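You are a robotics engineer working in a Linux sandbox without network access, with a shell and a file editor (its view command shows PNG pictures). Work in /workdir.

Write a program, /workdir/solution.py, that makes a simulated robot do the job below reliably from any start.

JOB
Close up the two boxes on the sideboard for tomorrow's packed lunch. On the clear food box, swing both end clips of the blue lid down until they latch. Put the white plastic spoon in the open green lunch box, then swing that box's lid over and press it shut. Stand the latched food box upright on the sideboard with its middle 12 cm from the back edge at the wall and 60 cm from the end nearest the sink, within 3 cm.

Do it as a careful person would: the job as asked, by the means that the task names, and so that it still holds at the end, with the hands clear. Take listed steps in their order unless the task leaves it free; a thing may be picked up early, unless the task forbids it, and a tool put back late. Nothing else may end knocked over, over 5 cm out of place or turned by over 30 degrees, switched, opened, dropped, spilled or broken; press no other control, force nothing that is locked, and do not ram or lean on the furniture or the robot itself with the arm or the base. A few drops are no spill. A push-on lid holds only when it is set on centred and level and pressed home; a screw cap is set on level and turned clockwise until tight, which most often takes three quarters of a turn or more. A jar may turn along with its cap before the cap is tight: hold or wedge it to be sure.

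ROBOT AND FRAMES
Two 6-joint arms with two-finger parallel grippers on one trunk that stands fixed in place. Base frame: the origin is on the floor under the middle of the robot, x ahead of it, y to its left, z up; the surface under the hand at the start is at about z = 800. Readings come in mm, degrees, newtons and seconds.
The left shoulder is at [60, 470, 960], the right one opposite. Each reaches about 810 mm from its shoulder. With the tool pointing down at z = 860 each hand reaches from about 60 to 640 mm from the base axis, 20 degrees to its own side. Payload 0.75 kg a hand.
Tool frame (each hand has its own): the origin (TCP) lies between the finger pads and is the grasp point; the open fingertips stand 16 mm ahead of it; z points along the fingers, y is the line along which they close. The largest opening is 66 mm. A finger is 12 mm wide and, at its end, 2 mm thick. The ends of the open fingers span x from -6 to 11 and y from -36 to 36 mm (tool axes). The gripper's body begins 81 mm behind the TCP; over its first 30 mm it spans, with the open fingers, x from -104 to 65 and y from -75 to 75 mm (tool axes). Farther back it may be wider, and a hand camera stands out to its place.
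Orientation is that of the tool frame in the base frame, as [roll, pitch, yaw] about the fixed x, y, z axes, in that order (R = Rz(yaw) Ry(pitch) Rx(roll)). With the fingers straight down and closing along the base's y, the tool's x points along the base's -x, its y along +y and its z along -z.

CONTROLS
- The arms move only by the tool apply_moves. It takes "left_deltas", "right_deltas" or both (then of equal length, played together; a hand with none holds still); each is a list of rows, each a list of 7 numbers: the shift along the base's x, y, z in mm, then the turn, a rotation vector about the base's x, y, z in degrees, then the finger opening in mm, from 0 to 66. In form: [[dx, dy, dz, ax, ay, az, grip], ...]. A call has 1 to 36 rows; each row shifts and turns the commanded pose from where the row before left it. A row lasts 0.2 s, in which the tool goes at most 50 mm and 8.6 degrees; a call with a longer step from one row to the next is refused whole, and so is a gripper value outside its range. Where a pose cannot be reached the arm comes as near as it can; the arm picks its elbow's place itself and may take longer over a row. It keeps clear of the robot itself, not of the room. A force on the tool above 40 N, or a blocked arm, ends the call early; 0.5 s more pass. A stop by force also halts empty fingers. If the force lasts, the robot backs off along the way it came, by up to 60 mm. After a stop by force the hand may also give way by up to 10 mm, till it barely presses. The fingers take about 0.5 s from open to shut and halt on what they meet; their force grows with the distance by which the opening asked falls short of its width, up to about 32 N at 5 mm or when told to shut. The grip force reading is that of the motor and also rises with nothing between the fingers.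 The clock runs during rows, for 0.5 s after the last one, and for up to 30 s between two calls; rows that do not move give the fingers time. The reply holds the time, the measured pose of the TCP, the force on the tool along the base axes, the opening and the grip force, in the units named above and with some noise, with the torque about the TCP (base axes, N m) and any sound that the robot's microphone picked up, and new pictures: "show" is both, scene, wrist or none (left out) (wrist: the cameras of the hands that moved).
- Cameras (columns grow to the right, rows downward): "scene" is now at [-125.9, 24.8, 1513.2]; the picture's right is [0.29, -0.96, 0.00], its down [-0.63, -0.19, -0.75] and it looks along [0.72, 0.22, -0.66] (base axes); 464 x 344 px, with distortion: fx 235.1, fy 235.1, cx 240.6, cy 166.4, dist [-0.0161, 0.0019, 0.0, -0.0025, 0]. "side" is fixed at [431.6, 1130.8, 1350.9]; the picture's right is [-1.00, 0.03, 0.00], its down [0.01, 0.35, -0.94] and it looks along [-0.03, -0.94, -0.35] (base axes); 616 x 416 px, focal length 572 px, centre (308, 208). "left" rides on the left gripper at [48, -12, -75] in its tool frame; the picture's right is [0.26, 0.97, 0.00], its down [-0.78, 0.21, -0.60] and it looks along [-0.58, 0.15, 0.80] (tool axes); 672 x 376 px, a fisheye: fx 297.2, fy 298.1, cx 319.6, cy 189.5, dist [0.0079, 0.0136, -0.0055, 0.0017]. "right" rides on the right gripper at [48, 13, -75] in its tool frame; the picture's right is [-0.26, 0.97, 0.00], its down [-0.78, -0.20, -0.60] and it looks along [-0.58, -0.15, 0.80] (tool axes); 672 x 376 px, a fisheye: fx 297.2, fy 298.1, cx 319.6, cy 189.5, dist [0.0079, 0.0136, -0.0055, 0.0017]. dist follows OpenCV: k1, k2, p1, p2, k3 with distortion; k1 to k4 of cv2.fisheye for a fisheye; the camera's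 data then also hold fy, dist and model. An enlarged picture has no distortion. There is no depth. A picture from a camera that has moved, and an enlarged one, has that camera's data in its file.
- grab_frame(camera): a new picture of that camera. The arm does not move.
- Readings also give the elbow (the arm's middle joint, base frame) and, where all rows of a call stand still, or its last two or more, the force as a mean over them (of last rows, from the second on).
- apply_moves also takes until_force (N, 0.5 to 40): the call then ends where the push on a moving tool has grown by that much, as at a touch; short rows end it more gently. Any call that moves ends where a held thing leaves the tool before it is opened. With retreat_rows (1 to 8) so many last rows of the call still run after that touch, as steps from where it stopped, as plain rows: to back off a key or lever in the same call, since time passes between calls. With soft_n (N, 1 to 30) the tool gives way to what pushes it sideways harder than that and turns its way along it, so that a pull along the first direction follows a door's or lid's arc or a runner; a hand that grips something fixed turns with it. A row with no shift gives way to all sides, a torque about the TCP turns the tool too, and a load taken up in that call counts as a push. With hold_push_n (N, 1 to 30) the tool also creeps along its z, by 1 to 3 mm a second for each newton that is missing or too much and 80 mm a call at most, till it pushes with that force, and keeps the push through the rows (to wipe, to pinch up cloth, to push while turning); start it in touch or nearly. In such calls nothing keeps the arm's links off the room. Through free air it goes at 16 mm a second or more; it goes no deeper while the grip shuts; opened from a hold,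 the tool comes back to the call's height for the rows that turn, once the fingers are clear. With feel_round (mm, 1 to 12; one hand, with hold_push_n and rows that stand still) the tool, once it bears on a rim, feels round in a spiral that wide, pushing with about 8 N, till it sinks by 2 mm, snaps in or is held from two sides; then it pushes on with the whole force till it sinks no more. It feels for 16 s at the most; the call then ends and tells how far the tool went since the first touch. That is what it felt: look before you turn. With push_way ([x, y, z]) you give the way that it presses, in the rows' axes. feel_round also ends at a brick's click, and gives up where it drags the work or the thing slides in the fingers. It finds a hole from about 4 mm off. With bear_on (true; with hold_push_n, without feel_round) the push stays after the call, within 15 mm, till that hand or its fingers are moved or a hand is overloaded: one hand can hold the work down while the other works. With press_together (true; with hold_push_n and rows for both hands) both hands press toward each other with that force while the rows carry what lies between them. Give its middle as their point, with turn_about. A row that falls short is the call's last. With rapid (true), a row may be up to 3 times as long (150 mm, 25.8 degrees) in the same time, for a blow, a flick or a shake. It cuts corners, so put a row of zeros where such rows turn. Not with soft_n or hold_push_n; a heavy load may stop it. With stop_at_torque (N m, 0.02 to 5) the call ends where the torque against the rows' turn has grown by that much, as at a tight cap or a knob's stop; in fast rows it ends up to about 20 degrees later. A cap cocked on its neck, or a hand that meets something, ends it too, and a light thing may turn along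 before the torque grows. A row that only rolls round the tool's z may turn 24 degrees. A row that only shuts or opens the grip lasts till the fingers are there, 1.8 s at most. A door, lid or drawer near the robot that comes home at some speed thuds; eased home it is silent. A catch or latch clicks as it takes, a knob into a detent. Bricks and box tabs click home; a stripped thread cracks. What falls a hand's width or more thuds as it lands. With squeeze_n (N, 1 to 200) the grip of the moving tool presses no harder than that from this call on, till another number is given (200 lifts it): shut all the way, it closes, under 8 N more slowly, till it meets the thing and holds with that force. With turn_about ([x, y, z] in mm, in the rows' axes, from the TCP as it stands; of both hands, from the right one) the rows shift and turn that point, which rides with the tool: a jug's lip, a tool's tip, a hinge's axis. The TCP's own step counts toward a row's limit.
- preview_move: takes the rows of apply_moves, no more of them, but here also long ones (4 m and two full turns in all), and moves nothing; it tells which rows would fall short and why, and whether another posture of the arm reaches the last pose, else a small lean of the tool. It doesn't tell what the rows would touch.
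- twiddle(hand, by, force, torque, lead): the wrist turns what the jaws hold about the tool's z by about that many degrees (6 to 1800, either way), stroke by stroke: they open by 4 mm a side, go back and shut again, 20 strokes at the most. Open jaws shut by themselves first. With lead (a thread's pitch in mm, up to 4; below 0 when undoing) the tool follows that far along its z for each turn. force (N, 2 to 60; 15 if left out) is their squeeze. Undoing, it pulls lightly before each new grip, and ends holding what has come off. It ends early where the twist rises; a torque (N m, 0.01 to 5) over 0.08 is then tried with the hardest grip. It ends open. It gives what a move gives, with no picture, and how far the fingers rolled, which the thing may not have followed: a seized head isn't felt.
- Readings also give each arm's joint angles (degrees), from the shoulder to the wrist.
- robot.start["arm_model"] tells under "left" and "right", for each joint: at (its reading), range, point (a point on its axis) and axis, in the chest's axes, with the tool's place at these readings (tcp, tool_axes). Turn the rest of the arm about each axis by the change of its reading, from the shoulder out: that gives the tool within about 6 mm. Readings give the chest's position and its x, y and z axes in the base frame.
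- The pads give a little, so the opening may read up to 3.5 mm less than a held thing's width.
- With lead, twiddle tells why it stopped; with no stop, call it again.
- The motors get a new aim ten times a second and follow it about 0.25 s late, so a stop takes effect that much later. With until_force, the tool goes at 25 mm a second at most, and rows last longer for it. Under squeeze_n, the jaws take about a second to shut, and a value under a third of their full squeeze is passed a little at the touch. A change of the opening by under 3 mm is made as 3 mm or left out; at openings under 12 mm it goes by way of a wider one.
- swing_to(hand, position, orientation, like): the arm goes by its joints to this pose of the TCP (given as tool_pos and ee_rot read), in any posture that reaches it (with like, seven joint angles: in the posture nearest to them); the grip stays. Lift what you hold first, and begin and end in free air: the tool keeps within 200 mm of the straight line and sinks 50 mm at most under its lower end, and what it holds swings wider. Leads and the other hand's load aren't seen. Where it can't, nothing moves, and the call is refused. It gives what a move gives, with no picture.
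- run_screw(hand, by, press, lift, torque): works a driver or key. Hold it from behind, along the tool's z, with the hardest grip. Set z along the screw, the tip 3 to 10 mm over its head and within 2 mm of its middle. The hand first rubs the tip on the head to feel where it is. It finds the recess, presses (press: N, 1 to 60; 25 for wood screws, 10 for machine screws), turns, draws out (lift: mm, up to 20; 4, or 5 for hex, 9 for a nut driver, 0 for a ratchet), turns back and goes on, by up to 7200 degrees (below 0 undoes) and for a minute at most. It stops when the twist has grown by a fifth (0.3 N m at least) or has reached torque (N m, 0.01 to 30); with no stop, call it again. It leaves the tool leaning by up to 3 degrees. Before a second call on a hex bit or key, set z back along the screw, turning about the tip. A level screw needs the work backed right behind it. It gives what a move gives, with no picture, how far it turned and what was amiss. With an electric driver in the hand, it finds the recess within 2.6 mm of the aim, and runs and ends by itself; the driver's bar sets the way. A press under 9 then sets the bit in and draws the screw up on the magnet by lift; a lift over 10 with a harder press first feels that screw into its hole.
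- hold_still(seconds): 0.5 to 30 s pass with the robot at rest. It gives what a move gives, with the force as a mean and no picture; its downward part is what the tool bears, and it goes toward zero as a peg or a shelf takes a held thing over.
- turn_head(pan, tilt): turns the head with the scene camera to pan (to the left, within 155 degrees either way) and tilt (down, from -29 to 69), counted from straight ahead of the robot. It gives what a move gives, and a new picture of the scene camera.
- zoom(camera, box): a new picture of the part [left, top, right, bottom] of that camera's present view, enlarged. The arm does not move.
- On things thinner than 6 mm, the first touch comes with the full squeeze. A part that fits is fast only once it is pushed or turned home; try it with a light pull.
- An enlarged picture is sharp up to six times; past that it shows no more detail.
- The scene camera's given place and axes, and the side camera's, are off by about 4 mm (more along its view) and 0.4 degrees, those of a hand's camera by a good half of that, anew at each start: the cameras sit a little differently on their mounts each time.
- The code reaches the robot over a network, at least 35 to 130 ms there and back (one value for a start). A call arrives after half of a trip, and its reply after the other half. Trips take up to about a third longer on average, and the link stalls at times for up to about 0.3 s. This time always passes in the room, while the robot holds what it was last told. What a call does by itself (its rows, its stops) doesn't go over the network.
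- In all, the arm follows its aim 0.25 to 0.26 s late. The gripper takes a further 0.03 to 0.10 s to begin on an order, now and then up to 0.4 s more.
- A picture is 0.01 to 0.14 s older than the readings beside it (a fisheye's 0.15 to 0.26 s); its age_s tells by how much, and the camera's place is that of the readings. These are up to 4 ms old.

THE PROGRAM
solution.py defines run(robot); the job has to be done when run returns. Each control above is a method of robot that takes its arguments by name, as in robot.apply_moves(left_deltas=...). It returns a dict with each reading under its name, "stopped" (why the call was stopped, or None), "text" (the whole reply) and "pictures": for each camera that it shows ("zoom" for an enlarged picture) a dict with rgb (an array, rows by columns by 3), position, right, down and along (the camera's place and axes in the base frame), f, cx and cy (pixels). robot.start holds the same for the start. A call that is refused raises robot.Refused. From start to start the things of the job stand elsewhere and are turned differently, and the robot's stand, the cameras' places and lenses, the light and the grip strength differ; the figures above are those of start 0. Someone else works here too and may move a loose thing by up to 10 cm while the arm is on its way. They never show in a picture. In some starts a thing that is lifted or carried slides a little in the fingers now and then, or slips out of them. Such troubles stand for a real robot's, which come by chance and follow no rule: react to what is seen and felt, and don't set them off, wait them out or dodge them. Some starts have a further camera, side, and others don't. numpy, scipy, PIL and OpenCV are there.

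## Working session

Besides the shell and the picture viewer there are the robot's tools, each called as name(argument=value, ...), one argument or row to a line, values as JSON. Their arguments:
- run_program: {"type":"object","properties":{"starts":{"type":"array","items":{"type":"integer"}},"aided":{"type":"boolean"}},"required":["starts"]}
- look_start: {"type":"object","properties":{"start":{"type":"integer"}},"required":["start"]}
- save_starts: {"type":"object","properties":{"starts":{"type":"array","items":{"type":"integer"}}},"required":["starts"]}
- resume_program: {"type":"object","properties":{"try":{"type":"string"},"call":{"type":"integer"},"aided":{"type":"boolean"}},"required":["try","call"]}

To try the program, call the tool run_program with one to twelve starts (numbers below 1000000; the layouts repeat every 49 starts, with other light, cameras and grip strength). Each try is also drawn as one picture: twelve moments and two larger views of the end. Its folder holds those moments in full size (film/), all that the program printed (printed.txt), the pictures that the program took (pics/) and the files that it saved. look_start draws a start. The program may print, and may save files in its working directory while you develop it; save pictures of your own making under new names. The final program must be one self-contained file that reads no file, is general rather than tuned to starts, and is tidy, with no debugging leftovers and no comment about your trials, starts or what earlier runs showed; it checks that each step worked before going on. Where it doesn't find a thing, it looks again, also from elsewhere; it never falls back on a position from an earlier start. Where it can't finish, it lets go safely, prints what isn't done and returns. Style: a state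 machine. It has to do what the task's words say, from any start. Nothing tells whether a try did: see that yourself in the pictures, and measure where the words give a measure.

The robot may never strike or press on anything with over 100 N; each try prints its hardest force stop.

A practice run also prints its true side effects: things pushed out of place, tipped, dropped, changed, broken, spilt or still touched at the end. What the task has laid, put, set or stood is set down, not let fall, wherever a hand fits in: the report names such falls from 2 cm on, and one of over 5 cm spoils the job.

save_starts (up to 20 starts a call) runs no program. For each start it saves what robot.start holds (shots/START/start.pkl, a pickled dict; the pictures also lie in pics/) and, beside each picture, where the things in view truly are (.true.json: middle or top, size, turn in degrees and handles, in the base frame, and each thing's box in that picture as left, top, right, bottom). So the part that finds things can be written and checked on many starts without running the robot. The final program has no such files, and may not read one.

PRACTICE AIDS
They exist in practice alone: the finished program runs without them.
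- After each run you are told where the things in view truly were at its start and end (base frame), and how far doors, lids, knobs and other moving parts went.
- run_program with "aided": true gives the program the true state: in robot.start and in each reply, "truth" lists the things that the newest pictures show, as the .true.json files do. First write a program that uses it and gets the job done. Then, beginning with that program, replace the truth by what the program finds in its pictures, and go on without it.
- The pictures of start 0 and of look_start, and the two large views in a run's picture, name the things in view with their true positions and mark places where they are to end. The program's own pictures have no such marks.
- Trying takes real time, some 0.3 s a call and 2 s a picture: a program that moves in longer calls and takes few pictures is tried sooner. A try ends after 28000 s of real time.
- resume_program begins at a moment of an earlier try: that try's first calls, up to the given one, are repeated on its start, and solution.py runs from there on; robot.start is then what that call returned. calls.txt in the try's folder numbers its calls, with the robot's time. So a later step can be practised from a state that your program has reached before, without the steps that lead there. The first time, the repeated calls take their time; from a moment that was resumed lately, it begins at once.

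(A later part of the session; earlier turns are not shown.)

```bash
cd /workdir && ls && wc -l src/*.py && cat build.sh && cat src/f_plan.py
```

```text
a.txt
aligns.py
av.py
b.txt
brief.py
build.sh
coll.py
ds.py
exp1.py
exp2.py
fit0.py
fit1.py
grip0.py
lib.py
mont.py
old
pics
replay.py
runs
shots
show.sh
solution.py
squeeze.py
src
start0
t1.py
t10.py
t11.py
t12.py
t13.py
t14.py
t15.py
t16.py
t17.py
t18.py
t19.py
t2.py
t20.py
t21.py
t22.py
t23.py
t3.py
t4.py
t5.py
t6.py
t7.py
t8.py
t9.py
tab.py
tab2.py
  113 src/a_kin.py
  182 src/b_shapes.py
   60 src/c_cam.py
  178 src/d_see.py
   84 src/d_zroom.py
  165 src/e_arm.py
  296 src/f_plan.py
  381 src/g_job.py
   48 src/rec.py
 1507 total
#!/bin/bash
cd /workdir
cat src/[a-y]_*.py > solution.py
if [ "$1" != final ]; then cat src/rec.py >> solution.py; echo "run=recorded(run)" >> solution.py; [ -n "$2" ] && cat $2 >> solution.py; fi
python3 -c "import ast;ast.parse(open('solution.py').read())"

# ---------------------------------------------------------------- planning

TIP = np.array([3.0, 0, 16])                # middle of the fingers' ends, in the tool frame
WHOLE_HAND, BEHIND_TIPS, BEHIND_FINGERS = 100, -25, -63     # what must keep clear: all short of this tool z
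FOREARM_RADII = np.array([34, 34, 34, 34, 34, 26, 26, 26, 26, 30, 45, 45])     # from the wrist to the elbow


@dataclass
class Plan:
    """Tool poses for one hand; it first stops at the first of them to look."""
    hand: str
    poses: list
    score: float
    clearance: float


def over_top(points):
    return points[..., 2] - TOP


def clearance(hand, q, points, obstacles):
    """Least distance of an arm from obstacles, each a distance function and how much of the hand it counts for."""
    elbow, wrist, p, R = forward(hand, q)
    links = np.moveaxis(np.linspace(wrist, elbow, len(FOREARM_RADII)), 0, -2)
    cloud = points @ transposed(R) + p[..., None, :]
    return np.minimum.reduce([np.minimum(distance(cloud[..., points[:, 2] < reach, :]).min(-1),
                                         (distance(links) - FOREARM_RADII).min(-1)) for distance, reach in obstacles])


def choose(hand, p, R, cost, gap, obstacles, least=6.0, ample=22.0):
    """The best of many candidates, each a row of poses; obstacles has a list for each pose, or None."""
    R = np.broadcast_to(R if R.ndim == 4 else R[:, None], p.shape + (3,))
    q = inverse(hand, p, R)
    slack = joint_slack(q).min(1)
    merit = np.minimum(slack, 16) - cost
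    points = hand_points(gap)
    corners = np.vstack([part[[0, 3, 5, 6]] for part in hand_parts(gap)])

    def best_among(batch, cloud, to_beat):
        free = np.full(len(batch), ample)
        for stage in reversed([k for k, some in enumerate(obstacles) if some]):
            if len(batch):
                free = np.minimum(free, clearance(hand, q[batch, stage], cloud, obstacles[stage]))
            keep = (free >= least) & (merit[batch] + free > to_beat)
            batch, free = batch[keep], free[keep]
        return sorted(zip(merit[batch] + free, free, batch), reverse=True)

    order, best = np.flatnonzero(slack > 2), (-np.inf, 0, None)
    order = order[np.argsort(-merit[order])]
    for first in range(0, len(order), 1500):
        if merit[order[first]] + ample <= best[0]:
            break
        hopeful = best_among(order[first:first + 1500], corners, best[0])
        for at in range(0, min(len(hopeful), 300), 30):
            batch = np.array([k for bound, _, k in hopeful[at:at + 30] if bound > best[0]], int)
            best = (best_among(batch, points, best[0]) or [best])[0]
    score, free, k = best
    return None if k is None else Plan(hand, list(zip(p[k], R[k])), score, free)


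def best_of(plans):
    return max((plan for plan in plans if plan), key=lambda plan: plan.score, default=None)


def azimuth(v):
    return np.degrees(np.arctan2(v[..., 1], v[..., 0]))


def tool_at(R, tool_point, *places):
    """TCP positions that bring a point of the tool to each of the places in turn."""
    return np.stack([place - turned(R, tool_point) for place in places], 1)


def lowest_tip(R):
    """The lower edge of the fingers' ends, in the tool frame."""
    return TIP - 6 * xyz(np.clip(4 * R[..., 2, 0], -1, 1), 0, 0)


class Planner:
    """Finds hand poses and ways among the things as they were last seen."""

    def __init__(self, room, food, lunch, spoon=None, setbacks=0):
        self.room, self.food, self.lunch, self.spoon = room, food, lunch, spoon
        self.random, self.setbacks = np.random.default_rng(setbacks), setbacks

    def obstacles(self, food=WHOLE_HAND, lunch=WHOLE_HAND, top=WHOLE_HAND):
        every = [(self.room.distance, WHOLE_HAND), (over_top, top), (self.food.distance, food), (self.lunch.distance, lunch)]
        return [(distance, reach) for distance, reach in every if reach is not None]

    def route(self, hand, start, goal, points, extra=(), laden=False):
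        """Postures that lead from start to goal, bent at random until the way is free and short.

        A laden hand keeps low and over the sideboard where it can.
        """
        obstacles = self.obstacles() + [(thing.distance, WHOLE_HAND) for thing in extra]
        ends = clearance(hand, np.array([start, goal]), points, obstacles)
        low = np.minimum.reduce([JOINT_LOW + [0, 0, 12, 0, 6, 0], start, goal])

        def judged(stops):
            q = np.vstack([np.linspace(a, b, int(np.abs(b - a)[:3].max() / 2 + np.abs(b - a)[3:].max() / 8) + 2)[1:]
                           for a, b in zip(stops, stops[1:])])
            places = self.room.local(forward(hand, np.vstack([start, q]))[2])
            steps = np.linalg.norm(np.diff(places, axis=0), axis=1)
            gone = np.cumsum(steps)
            wanted = np.minimum(32, np.minimum(ends[0] + gone / 5, ends[1] + (gone[-1] - gone) / 5) - 2)
            free = clearance(hand, q, points, obstacles)
            lack = np.maximum(wanted - free, 0)
            risk = laden * steps @ (places[1:, 2] / 200 + np.clip((40 - Room.DEPTH - places[1:, 0]) / 20, 0, 4))
            return lack.max() + lack.sum() / 4 + (gone[-1] + risk) / 60, lack.max(), free.min(), stops

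        straight = start + np.array([0, 0.12, 0.3, 0.5, 0.7, 0.88, 1])[:, None] * (goal - start)
        best = judged(straight)
        least = 200 if laden else 80 if best[1] > 2 else 0
        for attempt in range(600):
            if attempt >= least and best[1] < 2 + attempt / 100:
                break
            bump = np.exp(-((np.arange(7) - self.random.uniform(0.5, 5.5)) / self.random.uniform(0.7, 4)) ** 2)[:, None]
            shift = self.random.normal(0, self.random.uniform(1, 22 if attempt < 60 else 12) * np.array([1, 1, 1.3, 1, 1.5, 1]))
            base = straight if attempt < 60 else best[3] + bump * (straight - best[3]) * self.random.choice([0, 0, 0.3])
            stops = np.clip(base + bump * shift * (self.random.random(6) < 0.6), low, JOINT_HIGH)
            best = min(best, judged(np.vstack([start, stops[1:-1], goal])), key=lambda way: way[0])
        if best[2] < min(10, ends.min() - 5):
            raise Retry(f"the {hand} arm has no free way")
        return best[3][1:]

    def aside(self, hand, grasp):
        """A pose low over the sideboard, out of the scene camera's way, in which a hand can wait with the spoon."""
        x, y, yaw = grid(range(50 - Room.DEPTH, -250, 40), range(-900, -59, 40), range(0, 360, 30))
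        p = self.room.world(xyz(x, y, 90))
        cost = np.linalg.norm(p - SHOULDER[hand], axis=1) / 8 - np.minimum(self.lunch.distance(p), 250) / 8
        return choose(hand, p[:, None], turn(2, yaw) @ grasp[1], cost, 8, [self.obstacles()], least=25, ample=50)

    def viewpoint(self, plan, thing, eye, gap, points):
        """A pose near a plan's first one from which the hand's camera fixes the hand well against a thing.

        After setbacks the choice varies, so that a poor view is not tried again and again.
        """
        p0, R0 = plan.poses[0]
        back, rise, side, nod = grid((0, 35, 70, 105), (0, 40), (-50, 0, 50), (-12, 0, 12, 24))
        shares = np.array([1, 0.66, 0.33])
        shift = xyz(side, 0, -back) @ R0.T + rise[:, None] * UP
        p, R = p0 + shift[:, None] * shares[:, None], R0 @ turn(1, nod[:, None] * shares)
        q = inverse(plan.hand, p, R)
        free = clearance(plan.hand, q, points, self.obstacles())
        cost = (6 * np.array([eye.doubt(thing, pose, gap) for pose in zip(p[:, 0], R[:, 0])])
                + np.linalg.norm(shift, axis=1) / 25 + np.abs(nod) / 8 + np.maximum(28 - free[:, 0], 0)
                + 3 * np.maximum(14 - free.min(1), 0) + 3 * np.maximum(6 - joint_slack(q).min(1), 0)
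                + self.random.uniform(0, 4 * min(self.setbacks, 2), len(p)))
        return p[cost.argmin(), 0], R[cost.argmin(), 0]

    def overlook(self, hand, thing):
        """A pose from which a hand's camera looks down into or round a thing."""
        swing, tilt, roll, away = grid(range(-30, 31, 15), range(10, 46, 5), range(-90, 91, 45), (110, 150))
        R = pointing(azimuth(thing.origin - SHOULDER[hand]) + swing, tilt, roll)
        p = thing.origin + 30 * R[..., 0] - away[:, None] * R[..., 2]
        cost = tilt / 3 + np.abs(swing) / 15 + np.abs(roll) / 45 + np.abs(away - 150) / 10
        return choose(hand, p[:, None], R, cost, 66, [self.obstacles()], least=15, ample=30)

    def clip(self, hand, end):
        """Shut fingers come down on the clip at one end (+1 or -1) and then push it toward the box."""
        swing, tilt, roll = grid(range(-50, 51, 5), range(30, 61, 5), range(-90, 91, 30))
        R = pointing(self.food.yaw + 90 + 90 * end + swing, tilt, roll)
        places = [self.food.world([end * out, 0, z]) for out, z in ((104, 105), (100, 72), (100, 40), (90, 40))]
        cost = (swing / 16) ** 2 + np.abs(tilt - 45) / 3 + np.abs(roll) / 25
        near = self.obstacles(food=BEHIND_TIPS, top=BEHIND_TIPS)
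        return choose(hand, tool_at(R, 2 * TIP - lowest_tip(R), *places), R, cost, 0, [self.obstacles(), near, near, near])

    def clips(self):
        left_end = 1 if self.food.R[1, 0] > 0 else -1
        return [self.clip("left", left_end), self.clip("right", -left_end)]

    def spoon_pick(self, hand, spoon, grasp):
        """Poses over the spoon and at it; a grasp is a place along it and the tool's axes in its frame."""
        along, axes = grasp
        lean = np.array([0.0, -8, 8, -16, 16])
        R = turn(0, lean) @ axes
        p = spoon.world(xyz(along - 8 * axes[0, 2] / axes[2, 2], 0, np.abs(lean) / 6) - turned(R, lowest_tip(R)))
        R = spoon.R @ R
        cost = (lean / 5) ** 2 + abs(along - 10) / 8 + 7 * abs(axes[0, 2])
        return choose(hand, np.stack([p - 55 * R[..., 2], p], 1), R, cost, 24, [self.obstacles(top=BEHIND_TIPS)] * 2, ample=18)

    def spoon_put(self, hand, grasp):
        """Poses over the lunch box and down in it, where the spoon or the fingers meet its floor."""
        along, axes = grasp
        x, y, skew, way, lean, pitch = grid((-8, 0, 8), range(-36, 13, 12), range(-30, 31, 10), (0, 180),
                                            range(-32, 33, 8), (-12, -6, 0, 6, 12))
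        lay = turn(2, skew + way) @ turn(1, pitch) @ turn(0, lean)
        tips = np.array([along - 8 * axes[0, 2] / axes[2, 2], 0, 0])
        held = turned(lay[:, None], np.vstack([Spoon.BOWL, Spoon.HANDLE, tips]))
        middle = xyz(x, y, 5 - np.abs(pitch) / 2 - held[..., 2].min(1))
        margin = -LunchBox.outside(held + middle[:, None]).max(1)
        cost = np.abs(lean) / 5 + (pitch / 4) ** 2 + 0.7 * np.maximum(18 - margin, 0)
        p = self.lunch.world(middle + turned(lay, tips - axes @ lowest_tip(axes)))
        p, fit = np.stack([p + 65 * UP, p + 30 * UP, p], 1), margin > 7
        return choose(hand, p[fit], self.lunch.R @ lay[fit] @ axes, cost[fit], 20, [self.obstacles(top=BEHIND_TIPS)] * 3, ample=18)

    def spoon_move(self, spoon):
        """The grasp that suits both ends of the spoon's way best, with the plan for taking it."""
        grasps = [(along, pointing(*angles)) for along, *angles in grid((10, -20, -45), (0, 180), range(0, 51, 10), (0, 180)).T]
        picks = [(plan, grasp) for grasp in grasps for hand in SHOULDER if (plan := self.spoon_pick(hand, spoon, grasp))]
        best = (-np.inf, None, None)
        for pick, grasp in sorted(picks, key=lambda pair: -pair[0].score):
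            put = pick.score > best[0] and self.spoon_put(pick.hand, grasp)
            if put and min(pick.score, put.score + 3) > best[0]:
                best = (min(pick.score, put.score + 3), pick, grasp)
        return best[1:]

    def lid_obstacles(self, angles, reach):
        lids = [(lambda points, a=a: self.lunch.lid_distance(points, a), reach) for a in angles]
        return self.obstacles(lunch=None) + [(self.lunch.tray_distance, WHOLE_HAND)] + lids

    def lid_push(self, hand):
        """Shut fingers get behind the open lid and push it over till it falls."""
        box, angle = self.lunch, self.lunch.angles[0]
        x, y, off, swing, tilt, roll = grid((-60, -30, 0, 30, 60), (-42, -30, -15), (20, 40, 60, 80), range(-75, 76, 15),
                                            range(15, 76, 10), (0, 90, -90, 180))
        R = pointing(azimuth(box.origin - SHOULDER[hand]) + swing, tilt, roll)
        facing = R[..., 2] @ box.R @ turn(0, -angle) @ -UP
        cost = 12 * np.maximum(0.4 - facing, 0) + off / 15 + (x / 30) ** 2 + np.abs(y + 30) / 5 + np.abs(roll) / 60
        fit = facing > -0.45
        x, y, off, R, cost = x[fit], y[fit], off[fit], R[fit], cost[fit]
        angles = np.linspace(angle, max(min(angle - 25, 52), 10), 4)
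        arc = [box.world(box.swung(xyz(x, y, box.LID_TOP), a)) for a in angles]
        behind = arc[0] + off[:, None] * box.R[:, 1]
        swept = [self.lid_obstacles([a, a - 12, a - 24], BEHIND_FINGERS) for a in angles]
        obstacles = [self.obstacles(), self.obstacles(), *swept, self.lid_obstacles(angles[-1:], WHOLE_HAND)]
        p = tool_at(R, TIP, behind - 35 * R[..., 2] + 20 * UP, behind, *arc, arc[-1] - 25 * R[..., 2] + 50 * UP)
        return choose(hand, p, R, cost, 0, obstacles, least=10)

    def lid_pushes(self):
        return [best_of(self.lid_push(hand) for hand in SHOULDER)]

    def lid_press(self, hand):
        """Shut fingers come down on the lowered lid, near its catch but over the box's foot."""
        x, swing, tilt = grid((-25, 0, 25), range(-45, 46, 15), range(0, 61, 5))
        R = pointing(azimuth(self.lunch.origin - SHOULDER[hand]) + swing, tilt)
        place = self.lunch.world(xyz(x, -44, self.lunch.LID_TOP))
        cost = np.abs(x) / 12 + np.abs(swing) / 10 + np.abs(tilt - 15) / 6
        return choose(hand, tool_at(R, lowest_tip(R), place + 70 * UP, place + 10 * UP, place - 10 * UP), R, cost, 0,
                      [self.obstacles(), self.obstacles(lunch=BEHIND_TIPS), None])

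    def way(self, box, goal):
        """Places, close after one another, through which a box can slide to a goal."""
        others = [thing.distance for thing in (self.food, self.lunch, self.room) if thing is not box]
        if self.spoon and not self.lunch.contains(self.spoon):
            others.append(self.spoon.distance)
        start, bulk = box.origin, box.bulk() - box.origin
        ways = [np.vstack([np.linspace(a, b, int(np.linalg.norm(b - a) / 25) + 2)[1:] for a, b in zip(stops, stops[1:])])
                for stops in ([start, goal], *([start, start + (goal - start) * share, goal] for share in np.eye(3)[:2]))]

        def free(places):
            return np.minimum.reduce([distance(places[:, None] + bulk).min(1) for distance in others])

        wanted = min(18, free(np.array([start, goal])).min())
        way = max(ways, key=lambda places: min(wanted - 3, free(places).min()))
        return way if free(way).min() > min(2, free(start[None])[0] - 3) else None

    def slide(self, box, goal, swivel=0.0):
        """The open fingertips bear on a box and slide it to a goal, turning it on the way by swivel."""
        way = self.way(box, goal)
        if way is None:
            return None
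        others = self.obstacles(**{"food" if box is self.food else "lunch": None})
        spoon = [(self.spoon.distance, WHOLE_HAND)] if self.spoon else []
        itself = [(box.distance, WHOLE_HAND), *spoon] if box is self.lunch and box.angles[0] > 15 else []
        spots, plans = box.spots(), []
        for hand in SHOULDER:
            k, swing, tilt, roll = grid(range(len(spots)), range(-60, 61, 10), range(0, 61, 5), (0, 180))
            spot, R = spots[k.astype(int)], pointing(azimuth(goal - SHOULDER[hand]) + swing, tilt, roll)
            cost = (np.abs(R[:, :, 1] @ box.R[:, 1]) * 6 + np.abs(swing) / 20 + np.abs(tilt - 20) / 6 + roll / 30
                    + np.linalg.norm(spot[:, :2], axis=1) / 15)
            down = box.world(spot) - turned(R, lowest_tip(R)) - box.origin
            lift = 25 * UP - (115 - spot[:, 2:]) * 0.7 * R[..., 2]
            turns = turn(2, swivel * np.r_[0, np.linspace(0, 1, len(way) + 1), 1])
            p = np.stack([down + lift, *[down] * (len(way) + 1), down + lift], 1)
            p = turned(turns, p) + np.vstack([box.origin, box.origin, way, goal])
            obstacles = [others + itself] * 2 + [others] * (len(way) + 1)
            plans.append(choose(hand, p, turns @ R[:, None], cost, 50, [
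                [(distance, BEHIND_TIPS if distance is over_top else reach) for distance, reach in some] for some in obstacles]))
        return best_of(plans)

    def better_place(self, box, plans_for, enough):
        """The nearest place for a box at which some plans score well enough; it may be the present one."""
        best = (-np.inf, box.origin)
        for shift in sorted(xyz(*grid(range(-180, 31, 30), range(-120, 121, 40)), 0), key=np.linalg.norm):
            place, cost = box.origin + shift, np.linalg.norm(shift) / 15 + 4 * shift.any()
            if enough - cost <= best[0]:
                break
            if self.room.local(place)[0] > 110 - Room.DEPTH and (not shift.any() or self.way(box, place) is not None):
                food, lunch = (thing.moved(place) if thing is box else thing for thing in (self.food, self.lunch))
                plans = plans_for(Planner(self.room, food, lunch))
                worth = min(enough, *(plan.score for plan in plans)) - cost if all(plans) else -np.inf
                if worth > best[0] and (not shift.any() or self.slide(box, place)):
                    best = (worth, place)
        return best[1]
```

```bash
cd /workdir && cat src/g_job.py
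```

```text
# ---------------------------------------------------------------- the job

PARKED = {hand: (xyz(265, 1.02 * at[1], 1040), pointing(0, 0)) for hand, at in SHOULDER.items()}
HEAD, HEAD_ASIDE = dict(pan=7, tilt=45), (dict(pan=32, tilt=38), dict(pan=-20, tilt=50))
STEPS = ("latching the food box", "putting the spoon in the lunch box", "shutting the lunch box",
         "standing the food box in its place")


def note(*words):
    print(*words)


@dataclass
class Load:
    """The spoon in a hand: the grasp, its points in the tool frame, the pose over its old place and the readings there."""
    arm: Arm
    grasp: tuple
    points: np.ndarray
    over: tuple
    readings: list


class Job:
    """The state machine. A state looks, then either hands over or does its work and comes round again to check it."""

    def __init__(self, robot):
        self.body = Body(robot)
        self.arms = self.body.arms
        self.eyes = {hand: Eye(Camera(robot.start["pictures"][hand]), arm) for hand, arm in self.arms.items()}
        self.has_side_camera = "side" in robot.start["pictures"]
        self.room = self.food = self.lunch = self.spoon = self.load = None
        self.lunch_home = None      # the lunch box as it stood at first
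        self.view = None            # the scene camera's picture, until an arm sets out again
        self.lid_angles = ()        # where the lunch box's lid may stand since it was last seen
        self.clip_clicks = 0        # the clicks that the food box has made; any later one is the lunch box's
        self.doubted = None         # the thing that a hand's camera last failed to find in its place
        self.setbacks = 0
        self.done = 0               # how many of the steps

    # ------------------------------------------------------------ looking

    def things(self):
        return [thing for thing in (self.food, self.lunch, self.spoon) if thing]

    def blockers(self, camera, kind=None):
        """The arms, and the things that stand nearer to a camera than the one of this kind."""
        parts = [part for arm in self.arms.values()
                 for part in arm_parts(arm)[:4 if np.linalg.norm(arm.p - camera.position) < 120 else None]]
        things = sorted(self.things(), key=lambda thing: np.linalg.norm(thing.origin - camera.position))
        for thing in things if kind in map(type, things) else ():
            if type(thing) is kind:
                break
            parts += thing.parts()
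        return parts

    def views(self, kind):
        """The scene camera's picture, and then pictures from elsewhere, each with its camera's name."""
        yield "scene", self.view
        for aside in HEAD_ASIDE:
            self.body.turn_head(aside)
            yield "scene", self.body.picture("scene")
        if self.has_side_camera:
            yield "side", self.body.picture("side")
        for hand in self.arms:
            yield hand, self.body.picture(hand)
        for thing in (self.lunch, self.food) if kind is Spoon else ():
            yield self.peek(thing)

    def measure(self, kind, name, view, yaw=None):
        """A thing of this kind in a camera's view, measured in an enlarged picture where that helps; or None."""
        for thing in search(kind, view, self.blockers(view), yaw)[:1]:
            close = view if view.fisheye else self.body.enlarged(name, view, np.vstack(thing.parts()))
            sight = Sight(close, kind.mask(close.rgb), self.blockers(view, None if view.fisheye else kind))
            thing = fitted(thing, sight)
            if kind is LunchBox and thing.angles[0] < 35:
                thing = fitted(LunchBox([*thing.state[:3], LunchBox.LID_DOWN]), sight, free=3)
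            overlap, shown = sight.match(thing.parts())
            note("seen", name, kind.name, thing.state, "%.2f %.2f" % (overlap, shown))
            if overlap > kind.least_overlap and shown > (0.3 if view.fisheye else 0.4):
                return thing
        return None

    def locate(self, kind, yaw=None):
        for name, view in self.views(kind):
            thing = self.measure(kind, name, view, yaw) or yaw is not None and self.measure(kind, name, view)
            if thing:
                if view is not self.view:
                    self.view = None
                return thing
        self.view = None
        raise Retry(f"the {kind.name} is not to be seen")

    def scene(self):
        if self.view is None:
            self.park()
            self.body.turn_head(HEAD)
            self.view = self.body.picture("scene")
        return self.view

    def look(self):
        """Bring the places of the two boxes up to date."""
        if self.view is None:
            self.scene()
            self.food = self.locate(FoodBox)
            self.scene()
            self.lunch = self.locate(LunchBox, self.lunch and self.lunch.yaw)
            self.lid_angles = ()

    def align(self, arm, thing, spread):
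        """Find how far a hand truly stands off its reading, from its own camera's view of a thing.

        A poorer match will do where the thing was doubted before and has since been seen at the same place.
        """
        camera = self.body.picture(arm.name)
        held = [self.load.points @ arm.R.T + arm.p] if self.load else []
        sight = Sight(camera, thing.mask(camera.rgb), self.blockers(camera.corrected(arm.p, arm.error), type(thing)) + held)
        parts = thing.parts()

        def model(error):
            return [(part - arm.p - error[:3]) @ from_vector(error[3:]) + arm.p for part in parts]

        error, overlap = sight.best_fit(model, arm.error, spread)
        note("align", arm.name, thing.name, error, "%.2f %.2f" % sight.match(model(error)), arm.q.round())
        confirmed = type(self.doubted) is type(thing) and np.abs(self.doubted.state - thing.state)[:3].max() < 4
        if (overlap < thing.least_overlap - (0.25 if confirmed else 0.06)
                or np.linalg.norm(error[:3]) > 30 or np.linalg.norm(error[3:]) > 13):
            self.doubted = thing
            raise Retry(f"the {thing.name} is not where it was")
        arm.error = error
        return camera.corrected(arm.p, error)

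    def peek(self, thing):
        """A hand's picture down into or round a thing, with that hand's name."""
        plan = best_of(self.planner().overlook(hand, thing) for hand in self.arms)
        if not plan:
            raise Retry(f"no hand can look at the {thing.name}")
        self.park(but=plan.hand)
        self.travel({self.arms[plan.hand]: plan.poses[0]}, 66)
        return plan.hand, self.align(self.arms[plan.hand], thing, HAND_SPREAD)

    # ------------------------------------------------------------ moving

    def planner(self):
        return Planner(self.room, self.food, self.lunch, self.spoon, self.setbacks)

    def laden(self, arm):
        return self.load is not None and self.load.arm is arm

    def bulk(self, arm, opening):
        """Points over a hand and what it holds."""
        return np.vstack([hand_points(8), self.load.points]) if self.laden(arm) else hand_points(opening)

    def travel(self, goals, opening=None):
        """Take arms through free air to poses; on the way the fingers take an opening."""
        lids = [LunchBox([*self.lunch.state[:3], angle]) for angle in self.lid_angles]
        self.view, paths = None, {}
        for arm, pose in goals.items():
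            arm.grip = arm.grip if opening is None else float(opening)
            stops = self.planner().route(arm.name, inverse(arm.name, *arm.true_pose()), inverse(arm.name, *pose),
                                         self.bulk(arm, arm.grip), lids, self.laden(arm))
            paths[arm] = arm.sweep([inverse(arm.name, *arm.command(forward(arm.name, q)[2:])) for q in stops])
        if not self.body.follow(paths):
            raise Retry("an arm was stopped on its way")

    def park(self, but=None):
        """Take the arms out of the scene camera's view."""
        rests = {arm: PARKED[hand] for hand, arm in self.arms.items() if hand != but}
        for arm in filter(self.laden, rests):
            plan = self.planner().aside(arm.name, self.load.grasp)
            rests[arm] = plan.poses[0] if plan else self.load.over
        away = {arm: pose for arm, pose in rests.items() if np.linalg.norm(arm.p - pose[0]) > 50}
        if away and self.room:
            self.travel(away)
        elif away:
            self.body.follow({arm: arm.line([(xyz(215, arm.p[1], min(arm.p[2], 1070)), arm.R), pose], 30)
                              for arm, pose in away.items()})
        for arm in rests:
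            arm.error = np.zeros(6)

    def approach(self, thing, opening, *plans):
        """Bring hands to their plans' first poses, as their cameras see them against a thing; gives arms and poses."""
        if not all(plans):
            raise Retry(f"the hands cannot get at the {thing.name}")
        work = {self.arms[plan.hand]: plan for plan in plans}
        self.travel({arm: self.planner().viewpoint(plan, thing, self.eyes[arm.name], opening, self.bulk(arm, opening))
                     for arm, plan in work.items()}, opening)
        for arm in work:
            self.align(arm, thing, HAND_SPREAD)
        self.reach({arm: [arm.command(plan.poses[0])] for arm, plan in work.items()}, 15, settle=False)
        for arm in work:
            self.align(arm, thing, HAND_SPREAD / 3)
        return {arm: [arm.command(pose) for pose in plan.poses] for arm, plan in work.items()}

    def reach(self, ways, step, settle=True):
        """Take hands along straight lines through free air, and make sure that they get there."""
        if not self.body.follow({arm: arm.line(poses, step) for arm, poses in ways.items()}):
            raise Retry("a hand was stopped on its way")
        if settle:
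            self.body.settle({arm: poses[-1] for arm, poses in ways.items()})

    def release_spoon(self, *retreat):
        arm, self.load = self.load.arm, None
        self.body.grip(arm, 20)
        self.body.move(arm, *retreat, step=12)

    def holds_spoon(self):
        if self.load and self.load.arm.gap < 0.2:
            self.load = None
        return self.load is not None

    def put_spoon_back(self):
        arm, (over, (p, R)) = self.load.arm, self.load.readings
        self.travel({arm: self.load.over})
        self.reach({arm: [over]}, 15)
        self.body.move(arm, (p + 3 * UP, R), step=8, loaded=True)
        self.release_spoon(over)

    def slide(self, box, goal, swivel=0.0):
        """Bear on a box with the open fingertips and slide it to a place."""
        (arm, (_, (p0, R0), *way, back)), = self.approach(box, 50, self.planner().slide(box, goal, swivel)).items()
        self.reach({arm: [(p0 + 7 * UP, R0)]}, 15)
        bear = dict(hold_push_n=7, push_way=[0, 0, -1])
        self.body.follow({arm: []}, rest=7, **bear)
        sunk = (arm.p - p0) * UP
        if self.body.move(arm, *[(p + sunk, R) for p, R in way], step=8, **bear):
            if box is self.food:
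                self.food = box.moved(goal, swivel)
            else:
                self.spoon = self.spoon and self.spoon.moved(self.spoon.origin + goal - box.origin)
                self.lunch = box.moved(goal, swivel)
        left = arm.p - way[-1][0]
        self.body.move(arm, (arm.p + 25 * UP, arm.R), (back[0] + left + 10 * UP, arm.R), step=15)

    def made_room(self, box, plans_for, enough):
        """Slide a box to a better place for some plans if there is one; tells whether there was."""
        place = self.planner().better_place(box, plans_for, enough)
        note("make room", box.name, place - box.origin)
        if np.linalg.norm(place - box.origin) < 1:
            return False
        self.slide(box, place)
        return True

    # ------------------------------------------------------------ states

    def survey(self):
        self.view = None
        self.look()
        view = self.scene()
        self.spoon = self.measure(Spoon, "scene", view)
        room = Room.find(view, self.things(), self.blockers(view))
        if room is None:
            raise Retry("the sideboard's edges are not to be seen")
        close = self.body.enlarged("scene", view, room.world(block((-400, 0), (-720, 0), (0,))))
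        room = Room.find(close, self.things(), self.blockers(view)) or room
        room.map_clutter(view, self.things(), self.blockers(view))
        self.room, self.lunch_home = room, self.lunch
        note("room", room.state, room.goal())
        return self.latch_clips

    def latch_clips(self):
        self.look()
        if self.body.clicks >= 2 and self.food.angles.max() < 60:
            self.done, self.clip_clicks = 1, self.body.clicks
            return self.take_spoon
        if self.made_room(self.food, Planner.clips, 28):
            return self.latch_clips
        poses = self.approach(self.food, 0, *self.planner().clips())
        for stage in (1, 2):
            self.reach({arm: some[stage:stage + 1] for arm, some in poses.items()}, 10)
        inward = {arm: unit(some[3][0] - some[2][0]) for arm, some in poses.items()}
        if self.body.follow({arm: arm.line(some[3:], 4) for arm, some in poses.items()}, loaded=True):
            self.body.squeeze(inward, lambda: self.body.clicks >= 2)
        self.body.follow({arm: arm.line([(arm.p - 22 * inward[arm], arm.R)], 10) for arm in poses})
        self.body.follow({arm: arm.line([(some[0][0] - 6 * inward[arm], some[0][1])], 15) for arm, some in poses.items()})
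        return self.latch_clips

    def take_spoon(self):
        self.look()
        self.scene()
        self.spoon = self.locate(Spoon)
        if self.lunch.contains(self.spoon):
            return self.spoon_packed()
        self.park()
        pick, grasp = self.planner().spoon_move(self.spoon)
        (arm, (over, (p, R))), = self.approach(self.spoon, 28, pick).items()
        self.reach({arm: [(p + 12 * UP, R)]}, 15)
        self.body.move(arm, (p - 3 * UP, R), step=5, loaded=True)
        self.body.grip(arm, 0)
        points = (np.vstack(self.spoon.parts()) - pick.poses[1][0]) @ pick.poses[1][1]
        self.load, self.spoon = Load(arm, grasp, points, pick.poses[0], [over, (arm.p, arm.R)]), None
        self.body.move(arm, over, step=12)
        return self.lay_spoon

    def lay_spoon(self):
        if not self.holds_spoon():
            return self.take_spoon
        put = self.planner().spoon_put(self.load.arm.name, self.load.grasp)
        (arm, (over, low, down)), = self.approach(self.lunch, 0, put).items()
        self.reach({arm: [low]}, 12)
        self.body.move(arm, down, step=8, loaded=True)
        self.release_spoon(low, over)
        self.spoon = self.measure(Spoon, *self.peek(self.lunch))
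        return self.spoon_packed() if self.spoon and self.lunch.contains(self.spoon) else self.take_spoon

    def spoon_packed(self):
        self.done = 2
        return self.swing_lid

    def swing_lid(self):
        self.look()
        if self.lunch.angles[0] < 15:
            self.spoon = None
            return self.press_lid
        if self.made_room(self.lunch, Planner.lid_pushes, 22):
            return self.swing_lid
        (arm, (_, behind, *sweep)), = self.approach(self.lunch, 0, *self.planner().lid_pushes()).items()
        self.reach({arm: [behind]}, 12)
        self.lid_angles = np.linspace(0, min(self.lunch.angles[0], 55), 4)
        self.body.move(arm, *sweep, step=8)
        return self.swing_lid

    def press_lid(self):
        self.look()
        if self.lunch.angles[0] > 15:
            return self.swing_lid
        if self.body.clicks > self.clip_clicks:
            self.done = 3
            return self.return_lunch_box
        plan = best_of(self.planner().lid_press(hand) for hand in self.arms)
        (arm, (over, near, _)), = self.approach(self.lunch, 0, plan).items()
        self.reach({arm: [near]}, 15, settle=False)
        for force in (12, 20, 30):
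            if self.body.clicks == self.clip_clicks:
                self.body.follow({arm: []}, rest=12, hold_push_n=force, push_way=[0, 0, -1])
        self.body.move(arm, over)
        return self.press_lid

    def return_lunch_box(self):
        self.look()
        home, swivel = self.lunch_home.origin, wrap(self.lunch_home.yaw - self.lunch.yaw)
        note("off home", home - self.lunch.origin, round(swivel))
        if np.linalg.norm(home - self.lunch.origin) < 22 and abs(swivel) < 22:
            return self.stand_food_box
        self.slide(self.lunch, home, swivel)
        return self.return_lunch_box

    def stand_food_box(self):
        self.look()
        goal = self.room.goal()
        note("off", goal - self.food.origin)
        if np.linalg.norm(goal - self.food.origin) < 10:
            self.done = 4
            return None
        self.slide(self.food, goal)
        return self.stand_food_box

    def run(self):
        state, visits, unsure = self.survey, Counter(), False
        while state and visits[state] < 9:
            visits[state] += 1
            note("==", state.__name__)
            try:
                if unsure:
                    self.view = None
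                    self.holds_spoon()
                    self.look()
                state, unsure = state(), False
            except (Retry, self.body.robot.Refused) as trouble:
                print(f"Looking again: {trouble}.")
                self.setbacks, unsure = self.setbacks + 1, True
        with suppress(Retry, self.body.robot.Refused):
            if self.holds_spoon():
                self.put_spoon_back()
            self.park()
        print("The job is done." if self.done == len(STEPS) else "Not done: " + "; ".join(STEPS[self.done:]) + ".")


def run(robot):
    Job(robot).run()
```

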